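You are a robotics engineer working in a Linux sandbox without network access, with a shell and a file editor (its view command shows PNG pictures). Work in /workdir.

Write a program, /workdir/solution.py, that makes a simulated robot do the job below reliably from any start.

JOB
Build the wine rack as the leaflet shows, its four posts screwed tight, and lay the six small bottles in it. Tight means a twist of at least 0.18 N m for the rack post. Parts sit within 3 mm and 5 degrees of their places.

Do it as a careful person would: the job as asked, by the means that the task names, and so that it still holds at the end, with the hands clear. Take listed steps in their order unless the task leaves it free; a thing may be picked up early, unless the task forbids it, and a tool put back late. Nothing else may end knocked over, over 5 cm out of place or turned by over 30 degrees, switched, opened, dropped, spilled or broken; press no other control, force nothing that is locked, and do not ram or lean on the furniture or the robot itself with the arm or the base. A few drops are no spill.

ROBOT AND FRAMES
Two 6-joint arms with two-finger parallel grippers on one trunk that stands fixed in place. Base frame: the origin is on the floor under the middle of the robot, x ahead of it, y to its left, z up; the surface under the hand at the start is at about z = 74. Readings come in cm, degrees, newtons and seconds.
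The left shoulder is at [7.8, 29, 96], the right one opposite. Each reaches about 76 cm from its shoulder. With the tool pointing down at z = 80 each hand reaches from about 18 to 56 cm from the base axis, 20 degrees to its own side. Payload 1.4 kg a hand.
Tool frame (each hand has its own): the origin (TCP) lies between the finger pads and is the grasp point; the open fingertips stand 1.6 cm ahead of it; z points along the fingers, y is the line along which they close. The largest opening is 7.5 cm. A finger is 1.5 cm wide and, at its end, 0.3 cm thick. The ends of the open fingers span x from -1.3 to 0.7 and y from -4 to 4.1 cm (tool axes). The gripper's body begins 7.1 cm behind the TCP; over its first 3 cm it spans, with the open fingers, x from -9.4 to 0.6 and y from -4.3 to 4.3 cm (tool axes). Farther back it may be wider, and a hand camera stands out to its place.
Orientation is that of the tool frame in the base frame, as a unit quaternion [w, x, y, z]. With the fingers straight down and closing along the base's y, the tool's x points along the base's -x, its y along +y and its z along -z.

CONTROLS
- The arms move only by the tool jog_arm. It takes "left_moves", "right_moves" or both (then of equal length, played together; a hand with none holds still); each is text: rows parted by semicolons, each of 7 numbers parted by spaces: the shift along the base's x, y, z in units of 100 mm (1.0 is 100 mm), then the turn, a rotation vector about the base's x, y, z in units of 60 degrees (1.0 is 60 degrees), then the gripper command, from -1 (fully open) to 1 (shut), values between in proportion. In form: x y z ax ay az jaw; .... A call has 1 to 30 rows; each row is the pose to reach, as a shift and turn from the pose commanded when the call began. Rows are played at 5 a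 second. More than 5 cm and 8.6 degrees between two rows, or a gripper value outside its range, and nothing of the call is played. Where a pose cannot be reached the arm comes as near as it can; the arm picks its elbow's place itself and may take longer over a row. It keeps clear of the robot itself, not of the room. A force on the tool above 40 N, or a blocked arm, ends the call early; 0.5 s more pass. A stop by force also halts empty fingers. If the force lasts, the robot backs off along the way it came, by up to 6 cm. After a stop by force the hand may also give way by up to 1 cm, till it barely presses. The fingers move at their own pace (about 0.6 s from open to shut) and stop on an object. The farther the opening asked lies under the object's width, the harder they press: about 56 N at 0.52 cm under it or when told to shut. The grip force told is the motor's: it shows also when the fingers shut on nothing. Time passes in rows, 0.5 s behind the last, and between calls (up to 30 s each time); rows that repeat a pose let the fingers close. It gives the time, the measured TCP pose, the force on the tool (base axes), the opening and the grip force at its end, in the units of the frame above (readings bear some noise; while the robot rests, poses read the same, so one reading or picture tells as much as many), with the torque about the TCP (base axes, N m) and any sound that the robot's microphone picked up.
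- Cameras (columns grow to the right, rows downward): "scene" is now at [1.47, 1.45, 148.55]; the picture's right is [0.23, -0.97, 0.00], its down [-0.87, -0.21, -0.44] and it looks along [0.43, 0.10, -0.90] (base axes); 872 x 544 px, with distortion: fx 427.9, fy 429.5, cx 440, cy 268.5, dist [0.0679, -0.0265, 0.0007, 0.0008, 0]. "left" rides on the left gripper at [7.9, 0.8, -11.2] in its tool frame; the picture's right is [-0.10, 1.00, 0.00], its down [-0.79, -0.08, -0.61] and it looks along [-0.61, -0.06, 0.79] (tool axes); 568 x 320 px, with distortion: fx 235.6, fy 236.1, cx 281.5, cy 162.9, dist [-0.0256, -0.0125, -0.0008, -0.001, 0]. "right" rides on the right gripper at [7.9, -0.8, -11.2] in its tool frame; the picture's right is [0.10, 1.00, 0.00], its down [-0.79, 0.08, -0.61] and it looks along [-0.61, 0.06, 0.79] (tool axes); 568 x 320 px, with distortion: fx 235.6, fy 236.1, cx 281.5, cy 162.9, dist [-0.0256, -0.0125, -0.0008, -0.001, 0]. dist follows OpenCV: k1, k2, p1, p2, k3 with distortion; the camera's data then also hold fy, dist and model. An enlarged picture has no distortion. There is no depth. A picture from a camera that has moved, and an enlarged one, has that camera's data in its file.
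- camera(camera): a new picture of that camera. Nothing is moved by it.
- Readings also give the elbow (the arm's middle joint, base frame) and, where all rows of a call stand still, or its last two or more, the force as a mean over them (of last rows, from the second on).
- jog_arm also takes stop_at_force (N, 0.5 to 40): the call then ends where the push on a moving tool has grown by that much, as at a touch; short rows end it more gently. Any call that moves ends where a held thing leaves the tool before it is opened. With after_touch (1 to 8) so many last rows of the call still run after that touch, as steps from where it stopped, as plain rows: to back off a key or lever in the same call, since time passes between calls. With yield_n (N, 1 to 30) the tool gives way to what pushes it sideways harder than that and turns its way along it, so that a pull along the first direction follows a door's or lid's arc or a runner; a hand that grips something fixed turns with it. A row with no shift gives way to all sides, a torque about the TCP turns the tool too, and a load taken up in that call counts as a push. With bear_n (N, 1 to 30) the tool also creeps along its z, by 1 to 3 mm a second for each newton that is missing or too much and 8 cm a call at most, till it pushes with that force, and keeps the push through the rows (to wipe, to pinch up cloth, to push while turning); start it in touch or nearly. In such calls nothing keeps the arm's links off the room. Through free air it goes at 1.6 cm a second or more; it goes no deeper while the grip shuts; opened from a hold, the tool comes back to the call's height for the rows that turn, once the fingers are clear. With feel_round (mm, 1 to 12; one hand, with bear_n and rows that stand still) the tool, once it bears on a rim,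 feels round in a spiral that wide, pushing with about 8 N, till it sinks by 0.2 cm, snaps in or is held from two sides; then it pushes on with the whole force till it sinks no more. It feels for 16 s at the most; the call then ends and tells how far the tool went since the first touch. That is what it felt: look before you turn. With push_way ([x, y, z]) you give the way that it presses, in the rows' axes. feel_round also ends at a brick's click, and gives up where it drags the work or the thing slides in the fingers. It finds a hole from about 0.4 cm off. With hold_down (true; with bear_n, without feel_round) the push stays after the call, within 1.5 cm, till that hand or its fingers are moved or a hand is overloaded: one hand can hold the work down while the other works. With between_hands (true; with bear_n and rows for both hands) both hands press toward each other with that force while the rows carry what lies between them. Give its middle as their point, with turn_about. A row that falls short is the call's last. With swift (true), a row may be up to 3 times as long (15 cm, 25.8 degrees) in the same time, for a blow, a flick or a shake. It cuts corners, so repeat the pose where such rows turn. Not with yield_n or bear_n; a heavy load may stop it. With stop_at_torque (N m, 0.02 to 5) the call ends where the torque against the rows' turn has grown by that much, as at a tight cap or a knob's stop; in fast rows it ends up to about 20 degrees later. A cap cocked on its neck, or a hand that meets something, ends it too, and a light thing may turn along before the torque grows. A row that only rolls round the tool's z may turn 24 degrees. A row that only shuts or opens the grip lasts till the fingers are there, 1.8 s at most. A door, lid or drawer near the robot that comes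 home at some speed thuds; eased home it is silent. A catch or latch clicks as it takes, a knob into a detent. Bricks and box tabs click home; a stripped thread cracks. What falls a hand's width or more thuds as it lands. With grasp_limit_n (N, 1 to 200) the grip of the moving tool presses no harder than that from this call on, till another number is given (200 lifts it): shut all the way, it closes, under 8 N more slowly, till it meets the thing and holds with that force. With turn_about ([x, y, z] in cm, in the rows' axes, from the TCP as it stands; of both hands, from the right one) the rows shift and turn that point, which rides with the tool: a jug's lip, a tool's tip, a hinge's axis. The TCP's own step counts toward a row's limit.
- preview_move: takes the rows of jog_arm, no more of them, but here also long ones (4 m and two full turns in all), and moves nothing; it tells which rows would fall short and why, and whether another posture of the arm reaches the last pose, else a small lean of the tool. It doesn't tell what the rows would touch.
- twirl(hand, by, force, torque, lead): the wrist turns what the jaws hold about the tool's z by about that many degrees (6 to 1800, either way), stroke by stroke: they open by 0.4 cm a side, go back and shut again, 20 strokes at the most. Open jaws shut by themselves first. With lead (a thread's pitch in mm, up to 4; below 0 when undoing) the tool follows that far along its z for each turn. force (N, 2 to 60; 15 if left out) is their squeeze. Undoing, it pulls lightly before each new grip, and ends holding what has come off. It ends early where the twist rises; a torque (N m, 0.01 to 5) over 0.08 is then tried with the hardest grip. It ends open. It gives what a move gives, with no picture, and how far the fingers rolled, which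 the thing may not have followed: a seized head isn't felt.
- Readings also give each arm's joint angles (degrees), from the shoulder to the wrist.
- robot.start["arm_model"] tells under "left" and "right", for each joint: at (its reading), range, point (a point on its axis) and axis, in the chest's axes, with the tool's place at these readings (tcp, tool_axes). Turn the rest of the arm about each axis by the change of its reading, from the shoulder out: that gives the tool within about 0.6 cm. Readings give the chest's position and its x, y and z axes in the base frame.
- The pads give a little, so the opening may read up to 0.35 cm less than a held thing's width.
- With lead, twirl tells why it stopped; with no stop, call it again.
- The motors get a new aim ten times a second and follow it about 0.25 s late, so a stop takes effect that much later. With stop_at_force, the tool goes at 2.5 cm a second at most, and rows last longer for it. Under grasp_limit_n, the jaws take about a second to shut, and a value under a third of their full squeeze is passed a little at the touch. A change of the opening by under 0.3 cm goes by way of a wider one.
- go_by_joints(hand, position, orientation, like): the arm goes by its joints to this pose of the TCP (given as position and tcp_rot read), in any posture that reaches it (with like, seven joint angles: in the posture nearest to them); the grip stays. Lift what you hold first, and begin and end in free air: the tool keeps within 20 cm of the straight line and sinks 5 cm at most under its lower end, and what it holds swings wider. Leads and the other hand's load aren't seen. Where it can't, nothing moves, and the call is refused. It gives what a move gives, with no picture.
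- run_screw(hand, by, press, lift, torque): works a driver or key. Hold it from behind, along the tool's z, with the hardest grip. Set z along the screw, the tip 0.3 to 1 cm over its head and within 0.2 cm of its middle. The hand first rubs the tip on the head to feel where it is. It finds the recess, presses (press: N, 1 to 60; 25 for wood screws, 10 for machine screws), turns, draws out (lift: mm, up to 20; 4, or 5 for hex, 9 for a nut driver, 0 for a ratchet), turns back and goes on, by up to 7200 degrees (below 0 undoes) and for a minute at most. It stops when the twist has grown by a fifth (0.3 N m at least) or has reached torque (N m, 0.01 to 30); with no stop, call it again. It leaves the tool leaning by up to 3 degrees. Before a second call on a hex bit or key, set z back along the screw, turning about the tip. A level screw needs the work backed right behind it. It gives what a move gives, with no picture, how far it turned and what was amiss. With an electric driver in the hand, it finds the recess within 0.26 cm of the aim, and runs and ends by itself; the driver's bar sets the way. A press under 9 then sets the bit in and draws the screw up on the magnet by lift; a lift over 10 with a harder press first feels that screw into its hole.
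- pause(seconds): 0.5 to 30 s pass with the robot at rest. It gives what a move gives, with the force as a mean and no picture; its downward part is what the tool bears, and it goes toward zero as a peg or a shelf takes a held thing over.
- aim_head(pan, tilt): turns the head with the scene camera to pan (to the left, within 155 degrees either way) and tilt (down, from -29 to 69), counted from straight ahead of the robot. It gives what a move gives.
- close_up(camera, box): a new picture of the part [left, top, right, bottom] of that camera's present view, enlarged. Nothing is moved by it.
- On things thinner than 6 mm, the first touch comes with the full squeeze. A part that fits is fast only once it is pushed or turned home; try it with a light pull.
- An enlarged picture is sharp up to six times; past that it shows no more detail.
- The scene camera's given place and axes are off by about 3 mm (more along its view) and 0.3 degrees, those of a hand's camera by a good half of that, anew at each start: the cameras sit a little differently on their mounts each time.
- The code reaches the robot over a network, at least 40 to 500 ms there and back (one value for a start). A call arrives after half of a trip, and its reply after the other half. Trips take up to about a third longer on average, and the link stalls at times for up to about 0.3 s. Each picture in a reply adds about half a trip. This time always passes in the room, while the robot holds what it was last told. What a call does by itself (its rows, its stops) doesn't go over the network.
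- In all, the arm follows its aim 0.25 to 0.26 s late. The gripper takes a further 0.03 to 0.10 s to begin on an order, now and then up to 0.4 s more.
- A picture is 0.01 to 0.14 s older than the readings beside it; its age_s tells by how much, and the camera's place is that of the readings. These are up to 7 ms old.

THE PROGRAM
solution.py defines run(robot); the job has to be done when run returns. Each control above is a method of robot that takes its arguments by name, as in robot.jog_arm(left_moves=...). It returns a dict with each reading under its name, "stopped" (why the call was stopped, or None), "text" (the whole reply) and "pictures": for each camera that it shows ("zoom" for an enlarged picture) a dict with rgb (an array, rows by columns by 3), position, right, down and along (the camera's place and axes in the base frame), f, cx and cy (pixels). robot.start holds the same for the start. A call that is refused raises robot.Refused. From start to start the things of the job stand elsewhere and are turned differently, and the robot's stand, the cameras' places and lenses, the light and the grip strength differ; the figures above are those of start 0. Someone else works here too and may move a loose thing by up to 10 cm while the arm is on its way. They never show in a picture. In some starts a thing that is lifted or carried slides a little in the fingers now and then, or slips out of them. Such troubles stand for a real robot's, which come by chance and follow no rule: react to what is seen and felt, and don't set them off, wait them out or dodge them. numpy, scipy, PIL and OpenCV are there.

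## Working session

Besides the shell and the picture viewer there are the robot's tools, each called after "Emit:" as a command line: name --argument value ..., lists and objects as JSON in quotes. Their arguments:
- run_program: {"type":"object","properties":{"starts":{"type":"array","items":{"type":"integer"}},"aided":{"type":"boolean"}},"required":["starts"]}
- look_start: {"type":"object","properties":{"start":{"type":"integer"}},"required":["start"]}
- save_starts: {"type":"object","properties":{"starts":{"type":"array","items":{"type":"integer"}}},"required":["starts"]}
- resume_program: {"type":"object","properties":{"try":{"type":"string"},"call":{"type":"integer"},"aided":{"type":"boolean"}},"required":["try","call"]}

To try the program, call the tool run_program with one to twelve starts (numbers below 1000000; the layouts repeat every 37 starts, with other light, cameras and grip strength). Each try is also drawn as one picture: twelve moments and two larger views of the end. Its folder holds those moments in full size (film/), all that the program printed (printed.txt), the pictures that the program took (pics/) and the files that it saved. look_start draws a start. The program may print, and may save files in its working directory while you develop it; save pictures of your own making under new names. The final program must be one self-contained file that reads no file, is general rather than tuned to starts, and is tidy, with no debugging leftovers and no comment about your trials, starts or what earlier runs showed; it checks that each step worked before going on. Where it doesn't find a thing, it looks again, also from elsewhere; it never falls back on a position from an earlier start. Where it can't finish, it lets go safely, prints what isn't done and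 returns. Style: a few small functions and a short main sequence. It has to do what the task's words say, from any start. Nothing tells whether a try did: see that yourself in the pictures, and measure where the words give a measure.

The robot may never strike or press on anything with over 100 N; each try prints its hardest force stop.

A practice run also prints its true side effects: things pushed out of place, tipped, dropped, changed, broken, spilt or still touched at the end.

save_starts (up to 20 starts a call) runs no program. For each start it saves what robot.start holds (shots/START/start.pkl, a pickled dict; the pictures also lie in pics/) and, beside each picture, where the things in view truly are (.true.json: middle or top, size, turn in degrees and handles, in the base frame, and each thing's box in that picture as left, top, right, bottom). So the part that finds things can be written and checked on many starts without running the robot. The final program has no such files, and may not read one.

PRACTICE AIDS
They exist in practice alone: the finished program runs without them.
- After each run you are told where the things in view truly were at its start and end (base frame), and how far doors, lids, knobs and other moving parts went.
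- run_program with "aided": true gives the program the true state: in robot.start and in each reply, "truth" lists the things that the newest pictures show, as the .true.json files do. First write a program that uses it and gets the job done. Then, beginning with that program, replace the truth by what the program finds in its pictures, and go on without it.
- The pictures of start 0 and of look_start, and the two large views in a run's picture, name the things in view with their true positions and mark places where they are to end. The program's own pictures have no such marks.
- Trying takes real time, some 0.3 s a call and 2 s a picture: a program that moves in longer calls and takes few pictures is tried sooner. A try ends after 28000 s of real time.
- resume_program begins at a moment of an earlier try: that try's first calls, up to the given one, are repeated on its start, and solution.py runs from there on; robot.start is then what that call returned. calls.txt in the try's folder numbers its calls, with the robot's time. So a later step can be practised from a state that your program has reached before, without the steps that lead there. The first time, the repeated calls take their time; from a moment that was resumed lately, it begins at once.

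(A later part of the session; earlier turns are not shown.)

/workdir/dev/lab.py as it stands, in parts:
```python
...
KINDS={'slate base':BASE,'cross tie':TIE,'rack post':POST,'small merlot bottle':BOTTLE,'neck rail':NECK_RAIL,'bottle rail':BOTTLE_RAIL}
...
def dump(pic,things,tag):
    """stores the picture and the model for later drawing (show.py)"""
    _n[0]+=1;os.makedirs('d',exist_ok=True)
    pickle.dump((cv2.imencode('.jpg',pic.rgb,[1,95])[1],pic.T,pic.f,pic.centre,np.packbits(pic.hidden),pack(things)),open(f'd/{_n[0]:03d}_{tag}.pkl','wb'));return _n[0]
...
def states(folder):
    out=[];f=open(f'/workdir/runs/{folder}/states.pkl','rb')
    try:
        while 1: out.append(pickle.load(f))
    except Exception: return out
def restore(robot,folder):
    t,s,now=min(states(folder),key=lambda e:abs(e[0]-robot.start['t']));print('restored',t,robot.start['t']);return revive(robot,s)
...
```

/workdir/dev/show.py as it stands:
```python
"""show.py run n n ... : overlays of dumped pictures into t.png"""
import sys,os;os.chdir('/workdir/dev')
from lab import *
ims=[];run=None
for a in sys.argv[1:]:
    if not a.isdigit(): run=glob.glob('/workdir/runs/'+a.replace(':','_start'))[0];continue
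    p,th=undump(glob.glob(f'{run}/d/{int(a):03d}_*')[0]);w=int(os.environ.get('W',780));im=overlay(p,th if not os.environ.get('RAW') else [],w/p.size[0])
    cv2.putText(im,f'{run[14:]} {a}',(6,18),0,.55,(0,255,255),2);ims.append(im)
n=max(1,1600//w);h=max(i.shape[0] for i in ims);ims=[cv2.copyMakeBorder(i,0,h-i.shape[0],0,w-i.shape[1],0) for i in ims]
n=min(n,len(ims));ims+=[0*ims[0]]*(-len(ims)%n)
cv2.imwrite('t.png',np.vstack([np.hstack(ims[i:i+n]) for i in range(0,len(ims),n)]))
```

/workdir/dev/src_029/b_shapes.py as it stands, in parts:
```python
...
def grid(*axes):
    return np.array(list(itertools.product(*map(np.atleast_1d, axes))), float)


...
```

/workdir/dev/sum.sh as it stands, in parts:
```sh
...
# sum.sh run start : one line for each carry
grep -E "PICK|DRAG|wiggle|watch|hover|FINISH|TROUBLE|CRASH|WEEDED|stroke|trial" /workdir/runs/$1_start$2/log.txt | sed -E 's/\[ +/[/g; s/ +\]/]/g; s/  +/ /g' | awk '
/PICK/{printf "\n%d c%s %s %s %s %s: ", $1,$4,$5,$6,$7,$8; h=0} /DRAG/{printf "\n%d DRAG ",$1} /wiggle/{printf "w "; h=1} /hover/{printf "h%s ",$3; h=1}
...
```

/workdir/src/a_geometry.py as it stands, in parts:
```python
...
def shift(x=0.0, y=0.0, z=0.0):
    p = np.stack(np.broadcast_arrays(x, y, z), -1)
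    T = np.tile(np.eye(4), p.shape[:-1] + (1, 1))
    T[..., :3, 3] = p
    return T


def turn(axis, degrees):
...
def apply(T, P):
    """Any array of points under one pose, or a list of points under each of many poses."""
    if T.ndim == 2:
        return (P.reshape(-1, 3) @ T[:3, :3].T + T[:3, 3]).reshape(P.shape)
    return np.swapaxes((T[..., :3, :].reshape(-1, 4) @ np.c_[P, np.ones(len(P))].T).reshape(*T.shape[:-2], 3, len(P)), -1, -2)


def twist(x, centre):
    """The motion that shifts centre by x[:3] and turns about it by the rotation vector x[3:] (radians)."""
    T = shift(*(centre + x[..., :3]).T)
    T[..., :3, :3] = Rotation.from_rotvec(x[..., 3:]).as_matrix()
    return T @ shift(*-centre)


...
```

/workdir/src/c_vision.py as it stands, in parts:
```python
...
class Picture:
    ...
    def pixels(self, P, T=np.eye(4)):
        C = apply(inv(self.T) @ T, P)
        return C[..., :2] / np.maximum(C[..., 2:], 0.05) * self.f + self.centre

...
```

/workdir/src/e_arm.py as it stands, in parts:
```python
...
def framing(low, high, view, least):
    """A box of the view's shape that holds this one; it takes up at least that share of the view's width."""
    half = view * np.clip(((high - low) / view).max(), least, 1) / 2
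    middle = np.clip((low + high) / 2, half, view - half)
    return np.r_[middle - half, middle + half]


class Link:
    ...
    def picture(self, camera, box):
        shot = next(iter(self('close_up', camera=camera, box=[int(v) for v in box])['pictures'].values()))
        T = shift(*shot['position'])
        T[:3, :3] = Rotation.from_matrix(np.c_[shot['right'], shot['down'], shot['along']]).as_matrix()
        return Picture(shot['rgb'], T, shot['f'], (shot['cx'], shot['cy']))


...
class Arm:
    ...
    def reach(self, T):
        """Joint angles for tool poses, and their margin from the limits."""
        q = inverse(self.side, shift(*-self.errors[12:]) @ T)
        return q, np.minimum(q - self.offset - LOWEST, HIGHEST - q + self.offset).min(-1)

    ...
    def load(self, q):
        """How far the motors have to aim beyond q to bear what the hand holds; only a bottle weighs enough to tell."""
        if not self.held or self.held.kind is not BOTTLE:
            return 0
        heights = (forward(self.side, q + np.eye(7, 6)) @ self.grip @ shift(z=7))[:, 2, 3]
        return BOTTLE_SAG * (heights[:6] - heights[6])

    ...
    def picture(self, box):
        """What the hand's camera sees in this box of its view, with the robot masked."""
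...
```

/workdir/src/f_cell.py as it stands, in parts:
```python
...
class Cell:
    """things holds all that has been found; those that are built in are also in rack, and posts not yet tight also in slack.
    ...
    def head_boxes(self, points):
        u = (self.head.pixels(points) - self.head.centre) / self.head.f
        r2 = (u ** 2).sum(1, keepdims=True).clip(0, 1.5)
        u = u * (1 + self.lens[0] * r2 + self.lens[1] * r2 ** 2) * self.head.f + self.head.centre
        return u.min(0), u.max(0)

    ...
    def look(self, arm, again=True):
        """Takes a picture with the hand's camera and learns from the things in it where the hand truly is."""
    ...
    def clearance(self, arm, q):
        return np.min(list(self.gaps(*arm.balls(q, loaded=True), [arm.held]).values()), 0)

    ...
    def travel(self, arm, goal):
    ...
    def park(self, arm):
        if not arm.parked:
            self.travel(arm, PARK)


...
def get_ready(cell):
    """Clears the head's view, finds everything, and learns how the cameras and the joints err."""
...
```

Emit:
run_program --starts '[34,114,125,127,137,33]' --aided true

```text
start 34: the program ran to its end; ended at 69 s after 29 calls; force stops 0; side effects: none; picture: runs/030_start34/film.png
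truly, at the start (base frame, cm): slate base middle [45.4, 7.1, 76.1], turned 175.0 degrees; neck rail middle [45.0, 23.5, 76.6], turned 0.0 degrees; bottle rail middle [49.5, 27.3, 76.2], turned -1.0 degrees; cross tie middle [37.8, 49.9, 74.6], turned 7.0 degrees; small merlot bottle middle [43.6, 41.9, 84.0], turned 109.0 degrees; small merlot bottle middle [57.6, 53.2, 83.2], turned 165.0 degrees; small merlot bottle middle [60.5, 39.0, 84.0], turned 81.0 degrees; neck rail middle [46.0, -19.3, 76.6], turned 0.0 degrees; bottle rail middle [46.0, -24.5, 76.2], turned 0.0 degrees; cross tie middle [49.0, -12.2, 74.6], turned -10.0 degrees; small merlot bottle middle [32.4, -12.6, 83.2], turned -178.0 degrees; small merlot bottle middle [62.1, -35.3, 84.0], turned -52.0 degrees; small merlot bottle middle [36.9, -39.3, 84.0], turned -110.0 degrees; rack post middle [57.3, 45.1, 79.8], turned 153.0 degrees; rack post middle [50.0, 37.4, 79.8], turned 21.0 degrees; rack post middle [43.1, -6.6, 79.0], turned 79.0 degrees
truly, at the end (base frame, cm): slate base middle [45.4, 7.1, 76.1], turned 175.0 degrees; neck rail middle [45.0, 23.5, 76.6], turned 0.0 degrees; bottle rail middle [49.5, 27.3, 76.2], turned -1.0 degrees; cross tie middle [37.8, 49.9, 74.6], turned 7.0 degrees; small merlot bottle middle [43.6, 41.9, 84.0], turned 109.0 degrees; small merlot bottle middle [57.6, 53.2, 83.2], turned 165.0 degrees; small merlot bottle middle [60.5, 39.0, 84.0], turned 81.0 degrees; neck rail middle [46.0, -19.3, 76.6], turned 0.0 degrees; bottle rail middle [46.0, -24.5, 76.2], turned 0.0 degrees; cross tie middle [49.0, -12.2, 74.6], turned -10.0 degrees; small merlot bottle middle [32.4, -12.6, 83.2], turned -178.0 degrees; small merlot bottle middle [62.1, -35.3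, 84.0], turned -52.0 degrees; small merlot bottle middle [36.9, -39.3, 84.0], turned -110.0 degrees; rack post middle [57.3, 45.1, 79.8], turned 153.0 degrees; rack post middle [50.0, 37.4, 79.8], turned 21.0 degrees; rack post middle [43.1, -6.6, 79.0], turned 79.0 degrees
Traceback (most recent call last):
  File "solution.py", line 5, in run
    try: lab.run(robot)
         ~~~~~~~^^^^^^^
  File "/workdir/src/j_job.py", line 129, in run
    persist(cell)
    ~~~~~~~^^^^^^
  File "/workdir/src/j_job.py", line 103, in persist
    work(cell)
    ~~~~^^^^^^
  File "/workdir/dev/lab.py", line 69, in <lambda>
    new=lambda *a,**k:f(old,*a,**k)
                      ~^^^^^^^^^^^^
  File "hooks", line 32, in _
    def nm(t): return f'{t.kind.name}({t.middle[0]:.0f},{t.middle[1]:.0f},{t.middle[2]:.1f})' if t else 'table'
                                                                         ^^^^^^^^^^^^^^^^^^^^^^^^^^^^
KeyError: 'time limit'

98 s real 10 s cpu

start 114: the program ran to its end; ended at 105 s after 44 calls; force stops 0; side effects: none; picture: runs/030_start114/film.png
truly, at the start (base frame, cm): slate base middle [38.0, -12.1, 76.1], turned -88.0 degrees; neck rail middle [35.9, 8.4, 76.6], turned 0.0 degrees; bottle rail middle [35.9, 13.6, 76.2], turned 0.0 degrees; cross tie middle [44.4, 19.3, 75.4], turned 0.0 degrees; small merlot bottle middle [20.1, 23.9, 84.0], turned -104.0 degrees; small merlot bottle middle [40.4, 30.8, 84.0], turned -112.0 degrees; small merlot bottle middle [26.3, 40.7, 83.2], turned -94.0 degrees; neck rail middle [42.4, -63.6, 75.9], turned 165.0 degrees; bottle rail middle [35.0, -38.7, 76.2], turned 0.0 degrees; cross tie middle [43.5, -44.5, 75.4], turned 0.0 degrees; small merlot bottle middle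 [19.4, -51.5, 84.0], turned -91.0 degrees; small merlot bottle middle [27.8, -14.0, 76.4], turned 175.0 degrees; small merlot bottle middle [66.0, -50.5, 76.7], turned 135.0 degrees; rack post middle [27.2, 26.4, 79.8], turned -147.0 degrees; rack post middle [37.4, 40.8, 79.0], turned 90.0 degrees; rack post middle [26.2, -54.6, 79.8], turned -122.0 degrees
truly, at the end (base frame, cm): slate base middle [38.0, -12.1, 76.1], turned -88.0 degrees; neck rail middle [35.9, 8.4, 76.6], turned 0.0 degrees; bottle rail middle [35.9, 13.6, 76.2], turned 0.0 degrees; cross tie middle [44.4, 19.3, 75.4], turned 0.0 degrees; small merlot bottle middle [20.1, 23.9, 84.0], turned -104.0 degrees; small merlot bottle middle [40.4, 30.8, 84.0], turned -112.0 degrees; small merlot bottle middle [26.3, 40.7, 83.2], turned -94.0 degrees; neck rail middle [42.4, -63.6, 75.9], turned 165.0 degrees; bottle rail middle [35.0, -38.7, 76.2], turned 0.0 degrees; cross tie middle [43.5, -44.5, 75.4], turned 0.0 degrees; small merlot bottle middle [19.4, -51.5, 84.0], turned -91.0 degrees; small merlot bottle middle [27.8, -14.0, 76.4], turned 175.0 degrees; small merlot bottle middle [66.0, -50.5, 76.7], turned 135.0 degrees; rack post middle [27.2, 26.4, 79.8], turned -147.0 degrees; rack post middle [37.4, 40.8, 79.0], turned 90.0 degrees; rack post middle [26.2, -54.6, 79.8], turned -122.0 degrees
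Traceback (most recent call last):
  File "solution.py", line 5, in run
    try: lab.run(robot)
         ~~~~~~~^^^^^^^
  File "/workdir/src/j_job.py", line 129, in run
    persist(cell)
    ~~~~~~~^^^^^^
  File "/workdir/src/j_job.py", line 103, in persist
    work(cell)
    ~~~~^^^^^^
  File "/workdir/dev/lab.py", line 69, in <lambda>
    new=lambda *a,**k:f(old,*a,**k)
                      ~^^^^^^^^^^^^
  File "hooks", line 32, in _
    def nm(t): return f'{t.kind.name}({t.middle[0]:.0f},{t.middle[1]:.0f},{t.middle[2]:.1f})' if t else 'table'
                                                                         ^^^^^^^^^^^^^^^^^^^^^^^^^^^^
KeyError: 'time limit'

168 s real 17 s cpu

start 125: the program ran to its end; ended at 75 s after 29 calls; force stops 0; side effects: none; picture: runs/030_start125/film.png
truly, at the start (base frame, cm): slate base middle [34.2, -18.5, 76.1], turned 0.0 degrees; neck rail middle [31.1, 0.3, 76.3], turned -26.0 degrees; bottle rail middle [34.9, 14.3, 76.2], turned 3.0 degrees; cross tie middle [43.5, 19.7, 75.4], turned 2.0 degrees; small merlot bottle middle [24.2, 20.2, 77.2], turned 133.0 degrees; small merlot bottle middle [31.6, 41.2, 83.2], turned -137.0 degrees; small merlot bottle middle [39.0, 44.3, 76.4], turned 0.0 degrees; neck rail middle [35.0, -33.5, 76.6], turned 0.0 degrees; bottle rail middle [35.0, -38.7, 76.2], turned 0.0 degrees; cross tie middle [38.4, -42.9, 75.4], turned 6.0 degrees; small merlot bottle middle [20.5, -52.5, 84.0], turned -114.0 degrees; small merlot bottle middle [34.1, -60.2, 83.2], turned 49.0 degrees; small merlot bottle middle [65.6, -51.4, 76.8], turned -95.0 degrees; rack post middle [48.6, 40.2, 79.0], turned -82.0 degrees; rack post middle [34.1, 17.8, 76.1], turned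 -110.0 degrees; rack post middle [26.3, -45.4, 79.8], turned -42.0 degrees
truly, at the end (base frame, cm): slate base middle [34.2, -18.5, 76.1], turned 0.0 degrees; neck rail middle [31.1, 0.3, 76.3], turned -26.0 degrees; bottle rail middle [34.9, 14.3, 76.2], turned 3.0 degrees; cross tie middle [43.5, 19.7, 75.4], turned 2.0 degrees; small merlot bottle middle [24.2, 20.2, 77.2], turned 133.0 degrees; small merlot bottle middle [31.6, 41.2, 83.2], turned -137.0 degrees; small merlot bottle middle [39.0, 44.3, 76.4], turned 0.0 degrees; neck rail middle [35.0, -33.5, 76.6], turned 0.0 degrees; bottle rail middle [35.0, -38.7, 76.2], turned 0.0 degrees; cross tie middle [38.4, -42.9, 75.4], turned 6.0 degrees; small merlot bottle middle [20.5, -52.5, 84.0], turned -114.0 degrees; small merlot bottle middle [34.1, -60.2, 83.2], turned 49.0 degrees; small merlot bottle middle [65.6, -51.4, 76.8], turned -95.0 degrees; rack post middle [48.6, 40.2, 79.0], turned -82.0 degrees; rack post middle [34.1, 17.8, 76.1], turned -110.0 degrees; rack post middle [26.3, -45.4, 79.8], turned -42.0 degrees
Traceback (most recent call last):
  File "solution.py", line 5, in run
    try: lab.run(robot)
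         ~~~~~~~^^^^^^^
  File "/workdir/src/j_job.py", line 129, in run
    persist(cell)
    ~~~~~~~^^^^^^
  File "/workdir/src/j_job.py", line 103, in persist
    work(cell)
    ~~~~^^^^^^
  File "/workdir/dev/lab.py", line 69, in <lambda>
    new=lambda *a,**k:f(old,*a,**k)
                      ~^^^^^^^^^^^^
  File "hooks", line 32, in _
    def nm(t): return f'{t.kind.name}({t.middle[0]:.0f},{t.middle[1]:.0f},{t.middle[2]:.1f})' if t else 'table'
                                                                         ^^^^^^^^^^^^^^^^^^^^^^^^^^^^
KeyError: 'time limit'

117 s real 9 s cpu

start 127: the program ran to its end; ended at 71 s after 35 calls; force stops 0; side effects: none; picture: runs/030_start127/film.png
truly, at the start (base frame, cm): slate base middle [37.2, 1.3, 76.1], turned -91.0 degrees; neck rail middle [18.9, 6.1, 75.9], turned 87.0 degrees; bottle rail middle [34.6, 29.0, 76.2], turned 0.0 degrees; cross tie middle [39.8, 57.3, 74.6], turned -5.0 degrees; small merlot bottle middle [25.9, 47.5, 84.0], turned 146.0 degrees; small merlot bottle middle [50.2, 11.3, 83.2], turned -92.0 degrees; small merlot bottle middle [33.4, 40.1, 84.0], turned -1.0 degrees; neck rail middle [35.0, -18.5, 76.6], turned 0.0 degrees; bottle rail middle [35.0, -23.7, 76.2], turned 0.0 degrees; cross tie middle [26.7, -35.3, 75.4], turned 100.0 degrees; small merlot bottle middle [38.2, -49.0, 83.2], turned -37.0 degrees; small merlot bottle middle [28.4, -48.9, 83.2], turned 4.0 degrees; small merlot bottle middle [55.4, -43.3, 83.2], turned -65.0 degrees; rack post middle [25.7, 16.5, 79.0], turned 151.0 degrees; rack post middle [25.5, 54.3, 79.0], turned 107.0 degrees; rack post middle [19.9, -46.4, 79.0], turned -3.0 degrees
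truly, at the end (base frame, cm): slate base middle [37.2, 1.3, 76.1], turned -91.0 degrees; neck rail middle [18.9, 6.1, 75.9], turned 87.0 degrees; bottle rail middle [34.6, 29.0, 76.2], turned 0.0 degrees; cross tie middle [39.8, 57.3, 74.6], turned -5.0 degrees; small merlot bottle middle [25.9, 47.5, 84.0], turned 146.0 degrees; small merlot bottle middle [50.2, 11.3, 83.2], turned -92.0 degrees; small merlot bottle middle [33.4, 40.1, 84.0], turned -1.0 degrees; neck rail middle [35.0, -18.5, 76.6], turned 0.0 degrees; bottle rail middle [35.0, -23.7, 76.2], turned 0.0 degrees; cross tie middle [26.7, -35.3, 75.4], turned 100.0 degrees; small merlot bottle middle [38.2, -49.0, 83.2], turned -37.0 degrees; small merlot bottle middle [28.4, -48.9, 83.2], turned 4.0 degrees; small merlot bottle middle [55.4, -43.3, 83.2], turned -65.0 degrees; rack post middle [25.7, 16.5, 79.0], turned 151.0 degrees; rack post middle [25.5, 54.3, 79.0], turned 107.0 degrees; rack post middle [19.9, -46.4, 79.0], turned -3.0 degrees
Traceback (most recent call last):
  File "solution.py", line 5, in run
    try: lab.run(robot)
         ~~~~~~~^^^^^^^
  File "/workdir/src/j_job.py", line 129, in run
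    persist(cell)
    ~~~~~~~^^^^^^
  File "/workdir/src/j_job.py", line 103, in persist
    work(cell)
    ~~~~^^^^^^
  File "/workdir/dev/lab.py", line 69, in <lambda>
    new=lambda *a,**k:f(old,*a,**k)
                      ~^^^^^^^^^^^^
  File "hooks", line 32, in _
    def nm(t): return f'{t.kind.name}({t.middle[0]:.0f},{t.middle[1]:.0f},{t.middle[2]:.1f})' if t else 'table'
                                                                         ^^^^^^^^^^^^^^^^^^^^^^^^^^^^
KeyError: 'time limit'

110 s real 16 s cpu

start 137: the program ran to its end; ended at 75 s after 31 calls; force stops 0; side effects: none; picture: runs/030_start137/film.png
truly, at the start (base frame, cm): slate base middle [37.5, -2.5, 76.1], turned -90.0 degrees; neck rail middle [35.0, 18.5, 76.6], turned 0.0 degrees; bottle rail middle [35.0, 23.7, 76.2], turned 0.0 degrees; cross tie middle [43.5, 29.5, 75.4], turned 0.0 degrees; small merlot bottle middle [22.1, 41.3, 84.0], turned -64.0 degrees; small merlot bottle middle [38.9, 47.1, 83.2], turned -102.0 degrees; small merlot bottle middle [39.8, 39.5, 84.0], turned -66.0 degrees; neck rail middle [35.0, -23.5, 76.6], turned 0.0 degrees; bottle rail middle [32.4, -33.6, 76.2], turned 167.0 degrees; cross tie middle [50.5, -10.6, 74.6], turned -89.0 degrees; small merlot bottle middle [27.5, -44.0, 84.0], turned -11.0 degrees; small merlot bottle middle [37.1, -60.7, 76.3], turned -177.0 degrees; small merlot bottle middle [48.3, -53.1, 83.2], turned 27.0 degrees; rack post middle [50.2, 48.7, 75.3], turned -3.0 degrees; rack post middle [19.6, 9.5, 79.0], turned 94.0 degrees; rack post middle [58.4, -36.8, 75.3], turned -85.0 degrees
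truly, at the end (base frame, cm): slate base middle [37.5, -2.5, 76.1], turned -90.0 degrees; neck rail middle [35.0, 18.5, 76.6], turned 0.0 degrees; bottle rail middle [35.0, 23.7, 76.2], turned 0.0 degrees; cross tie middle [43.5, 29.5, 75.4], turned 0.0 degrees; small merlot bottle middle [22.1, 41.3, 84.0], turned -64.0 degrees; small merlot bottle middle [38.9, 47.1, 83.2], turned -102.0 degrees; small merlot bottle middle [39.8, 39.5, 84.0], turned -66.0 degrees; neck rail middle [35.0, -23.5, 76.6], turned 0.0 degrees; bottle rail middle [32.4, -33.6, 76.2], turned 167.0 degrees; cross tie middle [50.5, -10.6, 74.6], turned -89.0 degrees; small merlot bottle middle [27.5, -44.0, 84.0], turned -11.0 degrees; small merlot bottle middle [37.1, -60.7, 76.3], turned -177.0 degrees; small merlot bottle middle [48.3, -53.1, 83.2], turned 27.0 degrees; rack post middle [50.2, 48.7, 75.3], turned -3.0 degrees; rack post middle [19.6, 9.5, 79.0], turned 94.0 degrees; rack post middle [58.4, -36.8, 75.3], turned -85.0 degrees
Traceback (most recent call last):
  File "solution.py", line 5, in run
    try: lab.run(robot)
         ~~~~~~~^^^^^^^
  File "/workdir/src/j_job.py", line 129, in run
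    persist(cell)
    ~~~~~~~^^^^^^
  File "/workdir/src/j_job.py", line 103, in persist
    work(cell)
    ~~~~^^^^^^
  File "/workdir/dev/lab.py", line 69, in <lambda>
    new=lambda *a,**k:f(old,*a,**k)
                      ~^^^^^^^^^^^^
  File "hooks", line 32, in _
    def nm(t): return f'{t.kind.name}({t.middle[0]:.0f},{t.middle[1]:.0f},{t.middle[2]:.1f})' if t else 'table'
                                                                         ^^^^^^^^^^^^^^^^^^^^^^^^^^^^
KeyError: 'time limit'

120 s real 11 s cpu

start 33: the program ran to its end; ended at 71 s after 28 calls; force stops 0; side effects: none; picture: runs/030_start33/film.png
truly, at the start (base frame, cm): slate base middle [40.6, -8.7, 76.1], turned -92.0 degrees; neck rail middle [40.0, 13.5, 76.6], turned 0.0 degrees; bottle rail middle [40.0, 18.7, 76.2], turned 0.0 degrees; cross tie middle [48.5, 24.5, 75.4], turned 0.0 degrees; small merlot bottle middle [34.1, 45.1, 83.2], turned 37.0 degrees; small merlot bottle middle [42.0, 49.6, 76.3], turned 2.0 degrees; small merlot bottle middle [50.8, 36.8, 84.0], turned -153.0 degrees; neck rail middle [40.0, -28.5, 76.6], turned 0.0 degrees; bottle rail middle [40.0, -33.7, 76.2], turned 0.0 degrees; cross tie middle [61.3, -37.7, 74.6], turned -80.0 degrees; small merlot bottle middle [25.9, -42.8, 84.0], turned -26.0 degrees; small merlot bottle middle [45.1, -51.0, 84.0], turned -130.0 degrees; small merlot bottle middle [55.5, -16.5, 83.2], turned -176.0 degrees; rack post middle [43.8, 30.2, 79.8], turned 163.0 degrees; rack post middle [23.8, 43.2, 79.0], turned 52.0 degrees; rack post middle [59.6, -55.8, 79.0], turned 10.0 degrees
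truly, at the end (base frame, cm): slate base middle [40.6, -8.7, 76.1], turned -92.0 degrees; neck rail middle [40.0, 13.5, 76.6], turned 0.0 degrees; bottle rail middle [40.0, 18.7, 76.2], turned 0.0 degrees; cross tie middle [48.5, 24.5, 75.4], turned 0.0 degrees; small merlot bottle middle [34.1, 45.1, 83.2], turned 37.0 degrees; small merlot bottle middle [42.0, 49.6, 76.3], turned 2.0 degrees; small merlot bottle middle [50.8, 36.8, 84.0], turned -153.0 degrees; neck rail middle [40.0, -28.5, 76.6], turned 0.0 degrees; bottle rail middle [40.0, -33.7, 76.2], turned 0.0 degrees; cross tie middle [61.3, -37.7, 74.6], turned -80.0 degrees; small merlot bottle middle [25.9, -42.8, 84.0], turned -26.0 degrees; small merlot bottle middle [45.1, -51.0, 84.0], turned -130.0 degrees; small merlot bottle middle [55.5, -16.5, 83.2], turned -176.0 degrees; rack post middle [43.8, 30.2, 79.8], turned 163.0 degrees; rack post middle [23.8, 43.2, 79.0], turned 52.0 degrees; rack post middle [59.6, -55.8, 79.0], turned 10.0 degrees
Traceback (most recent call last):
  File "solution.py", line 5, in run
    try: lab.run(robot)
         ~~~~~~~^^^^^^^
  File "/workdir/src/j_job.py", line 129, in run
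    persist(cell)
    ~~~~~~~^^^^^^
  File "/workdir/src/j_job.py", line 103, in persist
    work(cell)
    ~~~~^^^^^^
  File "/workdir/dev/lab.py", line 69, in <lambda>
    new=lambda *a,**k:f(old,*a,**k)
                      ~^^^^^^^^^^^^
  File "hooks", line 32, in _
    def nm(t): return f'{t.kind.name}({t.middle[0]:.0f},{t.middle[1]:.0f},{t.middle[2]:.1f})' if t else 'table'
                                                                         ^^^^^^^^^^^^^^^^^^^^^^^^^^^^
KeyError: 'time limit'

104 s real 9 s cpu
```

```bash
cd /workdir/dev; for s in 34 114 125 127 137 33; do echo "== $s"; grep -E " find |ADDED|LOOKOUT|WEEDED|FAILED|track.*(post|tie|rail|bottle)" ../runs/030_start$s/log.txt | sed -E 's/\[ +/[/g; s/ +\]/]/g; s/  +/ /g; s/(find 1 [0-9.]+s) .*lacking/\1 lacking/; s/ yaw [-0-9.]+ tilt [0-9]+//; s/(track [0-9]+ [a-z ]+\([^)]*\)) 1 \[[^]]*\]/\1/' | cut -c1-150; done
```

```text
== 34
 12.8 find 1 4.5s lacking ['post']
 12.8 find 5 0.6 0.7s [] lacking ['post']
 12.8 track 6 post(67,-19,78.0) 0.97 86
 12.8 ADDED ['post(67,-19,78.0) true-model [-24.2 12.57 1.02]'] lacking []
== 114
 12.8 find 1 4.3s lacking ['post']
 12.8 find 5 0.6 0.5s [] lacking ['post']
 27.8 find 7 0.6 0.2s ['post(27,11,79.8) 0.55'] lacking []
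 27.8 track 8 post(27,11,79.8) 0.34 73
 33.6 find 10 0.6 0.7s ['post(44,46,75.3) 0.60'] lacking []
 33.6 track 11 post(44,46,75.3) 0.26 90
 39.1 find 13 0.6 0.3s ['post(39,-30,75.3) 0.73'] lacking []
 39.1 track 14 post(39,-30,75.3) 0.47 58
 39.1 track 15 post(52,-23,79.8) 0.22 89
 58.6 find 17 0.6 0.2s ['post(62,12,75.3) 0.62'] lacking []
 58.6 track 18 post(62,12,75.3) 0.23 86
 64.2 find 20 0.6 0.5s ['post(38,6,75.3) 0.52'] lacking []
 64.2 track 21 post(38,6,75.3) 0.43 53
 69.3 find 23 0.6 0.7s ['post(48,27,76.1) 0.65'] lacking []
 69.3 track 24 post(48,27,76.1) 0.47 88
 69.3 LOOKOUT left [-36. 1. 106. 81. 70. 67.] [30. 36. 100.] 81.1 615.2 0.3s
 87.1 find 26 0.6 0.4s [] lacking ['post']
 87.1 LOOKOUT right [40. 9. 98. 76. 72. 80.] [22. -4. 99.] 65.0 550.3 0.3s
 103.3 find 28 0.6 0.4s ['post(20,-4,75.3) 0.68'] lacking []
 103.3 track 29 post(20,-4,75.3) 0.84 80
 103.3 ADDED ['post(20,-4,75.3) true-model [6.98 30.18 4.46]'] lacking []
== 125
 17.3 find 1 4.2s lacking []
== 127
 12.3 find 1 5.0s lacking ['neck rail', 'cross tie', 'post']
 12.3 find 5 0.6 1.4s ['neck rail(19,6,75.8) 0.99', 'cross tie(27,-35,75.4) 0.80'] lacking ['post']
 12.3 track 6 neck rail(19,6,75.9) 0.99 78
 12.3 track 7 cross tie(27,-35,75.4) 0.82 143
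 12.3 ADDED ['cross tie(27,-35,75.4) true-model [0.12 0.1 0.01]'] lacking ['neck rail', 'post']
 29.5 find 9 0.6 0.8s ['post(55,57,75.3) 0.63'] lacking ['neck rail']
 29.5 track 10 post(55,57,75.3) 0.23 82
 35.5 find 12 0.6 1.2s ['neck rail(19,6,75.8) 0.85', 'post(30,-34,76.1) 0.68'] lacking []
 35.5 track 13 neck rail(19,6,75.9) 0.89 169
 35.5 track 14 post(30,-34,76.1) 0.47 66
 35.5 ADDED ['neck rail(19,6,75.9) true-model [0.17 0.06 0.04]'] lacking ['post']
 41.5 find 16 0.6 0.4s ['post(48,-34,76.1) 0.62'] lacking []
 41.5 track 17 post(48,-34,76.1) 0.21 89
 60.7 find 19 0.6 0.3s ['post(32,-33,79.8) 0.91'] lacking []
 60.7 track 20 post(32,-33,79.8) 0.98 89
 60.7 ADDED ['post(32,-33,79.8) true-model [-12.56 -13.82 -0.78]'] lacking []
== 137
 14.8 find 1 4.2s lacking ['post']
 14.8 find 5 0.6 0.8s ['post(58,-37,75.3) 0.80'] lacking ['post']
 14.8 track 6 post(58,-37,75.2) 0.89 83
 14.8 ADDED ['post(58,-37,75.2) true-model [0.53 0.26 0.08]'] lacking ['post']
 32.8 find 8 0.6 0.3s ['post(55,52,75.3) 0.67'] lacking []
 32.8 track 9 post(55,52,75.3) 0.25 83
 39.2 find 11 0.6 0.4s ['post(49,49,75.3) 0.70'] lacking []
 39.2 track 12 post(50,49,75.3) 0.81 90
 39.2 ADDED ['post(50,49,75.3) true-model [0.41 0.08 0.01]'] lacking []
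== 33
 14.0 find 1 4.3s lacking []
```

```bash
cd /workdir/runs/030_start33; head -c 1200 calls.txt; echo; tail -3 calls.txt | cut -c1-400; cat pics/009_zoom.json | head -c 600; ls pics | wc -l; ls ../029_start33/pics | wc -l; du -sh ..; df -h /workdir | tail -1
```

```text
1 0.9 s go_by_joints
2 6.0 s jog_arm
3 7.0 s go_by_joints
4 12.7 s jog_arm
5 14.0 s aim_head
6 14.3 s close_up
7 14.8 s close_up
8 15.2 s close_up
9 15.6 s close_up
10 16.0 s close_up
11 16.3 s close_up
12 16.7 s close_up
13 28.8 s jog_arm
14 30.4 s jog_arm
15 30.6 s close_up
16 35.8 s jog_arm
17 36.1 s close_up
18 40.5 s jog_arm
19 40.7 s close_up
20 47.6 s jog_arm
21 51.6 s jog_arm
22 58.4 s jog_arm
23 60.0 s jog_arm
24 60.3 s close_up
25 65.5 s jog_arm
26 65.7 s close_up
27 70.1 s jog_arm
28 70.4 s close_up

26 65.7 s close_up
27 70.1 s jog_arm
28 70.4 s close_up
{"position": [2.06, 0.01, 148.95], "right": [0.0025, -1.0, 0.0], "down": [-0.867, -0.0021, -0.4983], "along": [0.4983, 0.0012, -0.867], "f": 1331.4, "cx": 1277.4, "cy": -32.2, "age_s": 0.035}32
700
12G	..
/dev/vda        252G   14G   68G  17% /
```

```bash
cd /workdir/dev; cat ../runs/030_start33/printed.txt | head -3 | cut -c1-200; cat > ev2.py <<'E'
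"""true errors of the parts at the end of aided runs"""
from lab import *
import lab
for f in sys.argv[1:]:
    S=states(f);tr=S[-1][2].get('truth',[]);b=[r for r in tr if r['name']=='slate base']
    if not b: print(f,'no base');continue
    B=shift(*b[0]['centre'][:2],TABLE)@turn('z',b[0]['yaw'])
    if B[0,1]<0: B=B@turn('z',180)
    out={}
    for r in tr:
        k=KINDS.get(r['name'])
        if k in LOOSE:
            p=apply(inv(B),np.array(r['centre']));slots=[apply(s,k.middle) for g in LEAFLET_STEPS.values() for kk,ss in g if kk is k for s in ss]
            out.setdefault(k.name,[]).append(min((p-s for s in slots),key=norm))
    print(f,'bottle y',np.array(out['bottle'])[:,1],'x %.2f z %.2f'%tuple(np.abs(out['bottle']).max(0)[[0,2]]),'others %.2f'%max(norm(v) for k in out if k!='bottle' for v in out[k]))
E
cd ../runs; A=$(ls -d 029_* 027_*); cd ../dev; python3 ev2.py $A
```

```text
Traceback (most recent call last):
  File "solution.py", line 5, in run
    try: lab.run(robot)
027_start16 bottle y [-12.37   0.16  -4.74   0.23   0.1   18.71] x 38.40 z 4.10 others 27.61
027_start19 bottle y [ 0.24  0.16  0.34  0.3  -0.04 -0.01] x 0.09 z 0.00 others 0.15
027_start20 bottle y [-0.11  0.17  0.27 -0.01 -0.07 -0.17] x 0.09 z 0.00 others 0.16
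027_start21 bottle y [0.25 0.22 0.15 0.13 0.2  0.  ] x 0.13 z 0.00 others 0.19
027_start22 bottle y [0.27 0.23 0.28 0.08 0.23 0.07] x 0.12 z 0.00 others 0.22
027_start23 bottle y [0.23 0.08 0.07 0.29 0.18 0.14] x 0.08 z 0.00 others 0.16
027_start24 bottle y [0.3  0.13 0.03 0.06 0.2  0.26] x 0.09 z 0.00 others 0.20
027_start27 bottle y [ 0.2   0.13  0.3   0.26 -0.07  0.26] x 0.10 z 0.00 others 0.18
027_start30 bottle y [-0.14  0.2   0.13  0.1   0.16  0.13] x 0.09 z 0.00 others 0.15
027_start35 bottle y [0.09 0.29 0.18 0.14 0.14 0.19] x 0.12 z 0.00 others 0.20
027_start77 bottle y [-16.9    3.63 -10.12 -20.23 -10.53  26.37] x 45.68 z 4.10 others 52.27
027_start88 bottle y [ 0.27  0.24 -0.17  0.07  0.11 -0.2 ] x 0.06 z 0.00 others 0.15
029_start111 bottle y [0.34 0.05 1.52 0.31 0.03 0.05] x 0.06 z 0.00 others 0.15
029_start112 bottle y [-6.35  1.51  0.23  0.   30.55  0.36] x 50.94 z 4.10 others 44.44
029_start114 bottle y [ 0.16  0.13  0.06  0.1   0.13 -0.  ] x 0.01 z 0.00 others 0.18
029_start124 bottle y [ 0.13  0.28 -0.03  0.13  0.07  0.18] x 0.06 z 0.00 others 0.17
029_start125 bottle y [-15.65  -9.95  -2.78 -14.48  -0.38  30.43] x 48.46 z 4.10 others 42.82
029_start127 bottle y [-0.04  0.06  0.1   0.3   0.03  0.13] x 0.10 z 0.00 others 0.22
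029_start136 bottle y [ 0.03 -0.01  0.06  0.13  0.09  0.07] x 0.12 z 0.00 others 0.19
029_start137 bottle y [-15.67   0.03   0.13  -0.07  -0.67  10.53] x 50.70 z 4.10 others 0.17
029_start32 bottle y [0.15 0.18 0.24 0.2  0.   0.19] x 0.14 z 0.00 others 0.18
029_start33 bottle y [ 0.03 -0.03  0.17 -0.07 -0.01 -0.01] x 0.10 z 0.00 others 0.16
029_start34 bottle y [ 2.63 27.45 16.48 17.32 21.13 -4.37] x 46.14 z 4.10 others 36.13
029_start36 bottle y [0.23 0.24 0.24 0.22 0.32 0.13] x 0.04 z 0.00 others 0.17
```

```bash
cd /workdir; ls start0/pics pics shots/0/pics | head -30; python3 -c "
import json;d=json.load(open('shots/0/pics/000_scene.true.json'));print(json.dumps(d)[:900])"; grep -l "place" -r pics/*.json start0 2>/dev/null | head
```

```text
pics:

shots/0/pics:
000_left.json
000_left.png
000_left.true.json
000_right.json
000_right.png
000_right.true.json
000_scene.json
000_scene.png
000_scene.true.json

start0/pics:
000_left.json
000_left.png
000_right.json
000_right.png
000_scene.json
000_scene.png
{"time_s": 0.0, "things": [{"name": "slate base", "centre": [40.8, 2.2, 76.1], "size": [31.0, 15.6, 4.2], "yaw": -86.0, "tilt": 0, "foot_top_z": [74.0, 78.2], "box": [395, 213, 565, 308]}, {"name": "neck rail", "centre": [35.0, 23.5, 76.6], "size": [30.0, 2.0, 3.7], "yaw": 0.0, "tilt": 0, "foot_top_z": [74.8, 78.5], "box": [335, 213, 389, 335]}, {"name": "bottle rail", "centre": [35.0, 28.7, 76.2], "size": [30.0, 2.0, 2.8], "yaw": 0.0, "tilt": 0, "foot_top_z": [74.8, 77.6], "box": [306, 206, 361, 329]}, {"name": "cross tie", "centre": [43.5, 40.0, 75.4], "size": [14.0, 2.4, 1.2], "yaw": -100.0, "tilt": 0, "foot_top_z": [74.8, 76.0], "box": [268, 189, 336, 224]}, {"name": "small merlot bottle", "centre": [20.8, 56.7, 83.2], "size": [5.0, 5.0, 18.5], "yaw": -153.0, "tilt":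 0, "foot_top_z": [74.0, 92.5]}, {"name": "small merlot bottle", "centre": [35.0, 54.4, 83.2], "size": [5.0, 5.0, 18.5]
```

View /workdir/start0/pics/000_scene.png

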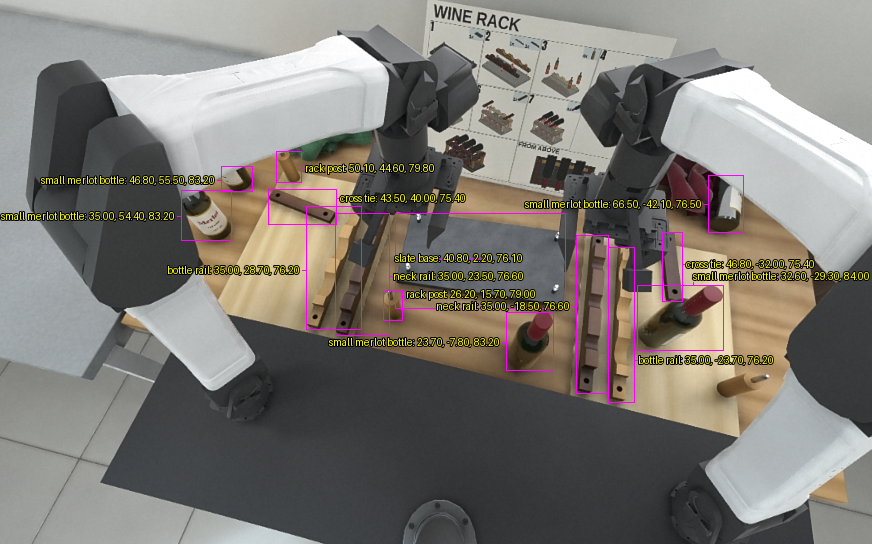

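```bash
cd /workdir; head -c 1500 dev/meas.py; echo; ls runs | head -12 | tr '\n' ' '; grep -l "9\.5[0-9]\|BOTTLE_SHIFT" dev/*.py dev/src_0*/b_shapes.py; grep -h "BOTTLE_SHIFT =" dev/src_0*/b_shapes.py; ls runs/001*/ runs/001*/pics | head -40 | tr '\n' ' '; head -c 1200 runs/001*/solution.py
```

```text
from xl import *
import cv2
L=pickle.load(open('../runs/008_start5/log.pkl','rb'))
def ray(c,u,v):
    d=c['along']+(u-c['cx'])/c['f']*c['right']+(v-c['cy'])/c.get('fy',c['f'])*c['down'];return d/np.linalg.norm(d)
def bp(c,u,v,z):
    d=ray(c,u,v);return c['position']+d*(z-c['position'][2])/d[2]
def bx(c,u,v,x,ax=0):
    d=ray(c,u,v);return c['position']+d*(x-c['position'][ax])/d[ax]
c=L[3]['pic']
for nm,pts,top in [('bottle',[(1235,508),(1301,508),(1223,494),(1299,494),(1262,441),(1302,373),(1228,362),(1298,362),(1303,305),(1316,155),(1324,68)],77.6),('neck',[(1410,508),(1477,508),(1405,494),(1478,494),(1442,441),(1480,373),(1405,353),(1478,353),(1482,263),(1484,176),(1491,27)],78.5)]:
    print(nm)
    for i,(u,v) in enumerate(pts):
        z=74.8 if i<2 else 76.3 if i<6 else top
        print(i,bp(c,u-872,v,z))
print('hole',bp(c,1246-872,441,76.3),bp(c,1278.5-872,441,76.3))
c=L[1]['pic']
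for nm,u,v,z in [('corner',291,67,75.2),('corner',281,495,75.2),('bot',283,513,74),('stud',347,84,78.2),('stud',344,396,78.2),('foot',348,122,75.2),('foot',345,427,75.2),('w',331,403,77.5),('w',357,403,77.5),('w',333,425,75.5),('w',356.5,425,75.5),('top',335,396,78.2),('top',353,396,78.2)]: print(nm,bp(c,u,v,z))
c=L[5]['pic']
print('post')
for nm,u,v,z in [('tip',374,745-545,84.9),('tipw',367,745-545,84.9),('tipw',381,745-545,84.9),('top',413,785-545,81.8),('top',413,785-545,81.3),('top',413,785-545,80.8),('topw',366,785-545,81.3),('topw',460,785-545,81.3),('foot',489,862-545,74.8),('pin',
002_start1 004_start1 005_start1 006_start5 007_start5 008_start5 009_start5 009_start6 010_start6 011_start5 012_start5 013_start5 dev/e1.py
dev/src_022/b_shapes.py
dev/src_025/b_shapes.py
dev/src_027/b_shapes.py
dev/src_029/b_shapes.py
SLAB, TAB, POST_BODY, STUD_TOP, BOTTLE_AXIS, BOTTLE_SHIFT = 1.5, 1.6, 7.0, 4.2, 3.9, 9.62
SLAB, TAB, POST_BODY, STUD_TOP, BOTTLE_AXIS, BOTTLE_SHIFT = 1.5, 1.6, 7.0, 4.2, 4.0, 9.62
SLAB, TAB, POST_BODY, STUD_TOP, BOTTLE_AXIS, BOTTLE_SHIFT = 1.5, 1.6, 7.0, 4.2, 4.0, 9.52
SLAB, TAB, POST_BODY, STUD_TOP, BOTTLE_AXIS, BOTTLE_SHIFT = 1.5, 1.6, 7.0, 4.2, 4.0, 9.52ls: cannot access 'runs/001*/': No such file or directory
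ls: cannot access 'runs/001*/pics': No such file or directory
head: cannot open 'runs/001*/solution.py' for reading: No such file or directory
```

```bash
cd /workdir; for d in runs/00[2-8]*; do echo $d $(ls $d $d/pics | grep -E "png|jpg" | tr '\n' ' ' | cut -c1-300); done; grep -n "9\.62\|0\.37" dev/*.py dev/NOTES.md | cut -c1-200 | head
```

```text
runs/002_start1 000_left.png 000_right.png 000_scene.png
runs/004_start1 film.png 000_left.png 000_right.png 000_scene.png
runs/005_start1 film.png 000_left.png 000_right.png 000_scene.png 004_zoom.png 005_zoom.png 006_zoom.png 007_zoom.png 008_zoom.png 009_zoom.png 011_zoom.png 012_zoom.png
runs/006_start5 film.png 000_left.png 000_right.png 000_scene.png 005_scene.png 006_zoom.png 007_zoom.png 008_zoom.png 013_right.png 014_zoom.png 017_right.png 018_zoom.png 022_right.png 023_zoom.png 027_right.png 028_zoom.png 031_right.png 032_zoom.png 036_right.png 037_zoom.png 040_right.png 041_zoom.png 045_righ
runs/007_start5 film.png 000_left.png 000_right.png 000_scene.png 005_scene.png
runs/008_start5 film.png 000_left.png 000_right.png 000_scene.png 005_scene.png 006_zoom.png 007_zoom.png 008_zoom.png 009_zoom.png 010_zoom.png 011_zoom.png 012_zoom.png 020_right.png 021_zoom.png 022_zoom.png 027_right.png 028_zoom.png 033_right.png 034_zoom.png 039_scene.png 040_zoom.png 045_zoom.png 049_zoom.pn
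dev/e1.py:55:sub('b_shapes.py',"4.0, 9.62","4.0, 9.52")
```

```bash
cd /workdir; cat > solution.py <<'E'
import sys;sys.path.insert(0,'/workdir/dev')
from lab import *
def run(robot):
    c=Cell(robot);get_ready(c)
    L=c.all(LEAFLET)[0];arm=c.arms[1]
    mid=apply(L.T,np.array([-9.5,-10.5,0.4]))
    out=[]
    best=None
    for k in range(3000):
        cam=shift(*mid)@twist(np.r_[0,0,0,RNG.normal(size=3)*.25],np.zeros(3))@shift(*-L.T[:3,3])@L.T@turn('x',180)@shift(z=-RNG.uniform(22,34))
        T=cam@turn('y',-12)@inv(HAND_CAMERA);q,m=arm.reach(T)
        if m>8 and c.clearance(arm,q)>2.8:
            s=cam[:3,2]@-L.T[:3,2]
            if not best or s>best[0]: best=s,q
    print(best);c.travel(arm,best[1]);p,ok=c.look(arm)
    u=p.pixels(apply(L.T,grid((-14,-4),(-18,-3),.4)));z=arm.picture(framing(u.min(0),u.max(0),HAND_VIEW,.17));out.append((z.rgb,z.T,z.f,z.centre))
    u=p.pixels(mid[None]);z=arm.picture(framing(u[0],u[0],HAND_VIEW,.2));out.append((z.rgb,z.T,z.f,z.centre))
    c.park(arm)
    lo,hi=c.head_boxes(apply(L.T,grid((-14,-4),(-18,-3),.4)));z=c.link.picture('scene',framing(lo,hi,HEAD_VIEW,.12));out.append((z.rgb,c.head_fix@z.T,z.f,z.centre))
    pickle.dump((L.T,out),open('leaf.pkl','wb'))
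E
```

```text
(no output)
```

Emit:
run_program --starts '[33]' --aided true

```text
start 33: the program crashed; ended at 76 s after 31 calls; force stops 0; side effects: none; picture: runs/031_start33/film.png
truly, at the start (base frame, cm): slate base middle [40.6, -8.7, 76.1], turned -92.0 degrees; neck rail middle [40.0, 13.5, 76.6], turned 0.0 degrees; bottle rail middle [40.0, 18.7, 76.2], turned 0.0 degrees; cross tie middle [48.5, 24.5, 75.4], turned 0.0 degrees; small merlot bottle middle [34.1, 45.1, 83.2], turned 37.0 degrees; small merlot bottle middle [42.0, 49.6, 76.3], turned 2.0 degrees; small merlot bottle middle [50.8, 36.8, 84.0], turned -153.0 degrees; neck rail middle [40.0, -28.5, 76.6], turned 0.0 degrees; bottle rail middle [40.0, -33.7, 76.2], turned 0.0 degrees; cross tie middle [61.3, -37.7, 74.6], turned -80.0 degrees; small merlot bottle middle [25.9, -42.8, 84.0], turned -26.0 degrees; small merlot bottle middle [45.1, -51.0, 84.0], turned -130.0 degrees; small merlot bottle middle [55.5, -16.5, 83.2], turned -176.0 degrees; rack post middle [43.8, 30.2, 79.8], turned 163.0 degrees; rack post middle [23.8, 43.2, 79.0], turned 52.0 degrees; rack post middle [59.6, -55.8, 79.0], turned 10.0 degrees
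truly, at the end (base frame, cm): slate base middle [40.6, -8.7, 76.1], turned -92.0 degrees; neck rail middle [40.0, 13.5, 76.6], turned 0.0 degrees; bottle rail middle [40.0, 18.7, 76.2], turned 0.0 degrees; cross tie middle [48.5, 24.5, 75.4], turned 0.0 degrees; small merlot bottle middle [34.1, 45.1, 83.2], turned 37.0 degrees; small merlot bottle middle [42.0, 49.6, 76.3], turned 2.0 degrees; small merlot bottle middle [50.8, 36.8, 84.0], turned -153.0 degrees; neck rail middle [40.0, -28.5, 76.6], turned 0.0 degrees; bottle rail middle [40.0, -33.7, 76.2], turned 0.0 degrees; cross tie middle [61.3, -37.7, 74.6], turned -80.0 degrees; small merlot bottle middle [25.9, -42.8, 84.0], turned -26.0 degrees; small merlot bottle middle [45.1, -51.0, 84.0], turned -130.0 degrees; small merlot bottle middle [55.5, -16.5, 83.2], turned -176.0 degrees; rack post middle [43.8, 30.2, 79.8], turned 163.0 degrees; rack post middle [23.8, 43.2, 79.0], turned 52.0 degrees; rack post middle [59.6, -55.8, 79.0], turned 10.0 degrees
None
Traceback (most recent call last):
  File "solution.py", line 15, in run
    print(best);c.travel(arm,best[1]);p,ok=c.look(arm)
                             ~~~~^^^
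TypeError: 'NoneType' object is not subscriptable
```

```bash
cd /workdir; python3 - <<'E'
s=open('solution.py').read()
s=s.replace("c=Cell(robot);get_ready(c)","c=restore(robot,'031_start33')").replace("range(3000)","range(6000)").replace("size=3)*.25","size=3)*.5").replace("uniform(22,34)","uniform(22,40)").replace("m>8","m>4").replace(">2.8",">2")
s=s.replace("    print(best);c.travel","    print(best)\n    if best: hand(c,arm,best,L,mid,out)\n    head(c,L,out)\ndef hand(c,arm,best,L,mid,out):\n    c.travel").replace("    lo,hi=c.head_boxes","def head(c,L,out):\n    lo,hi=c.head_boxes").replace("    out=[]\n","    out=[];[c.park(a) for a in c.arms]\n")
open('solution.py','w').write(s)
E
```

```text
(no output)
```

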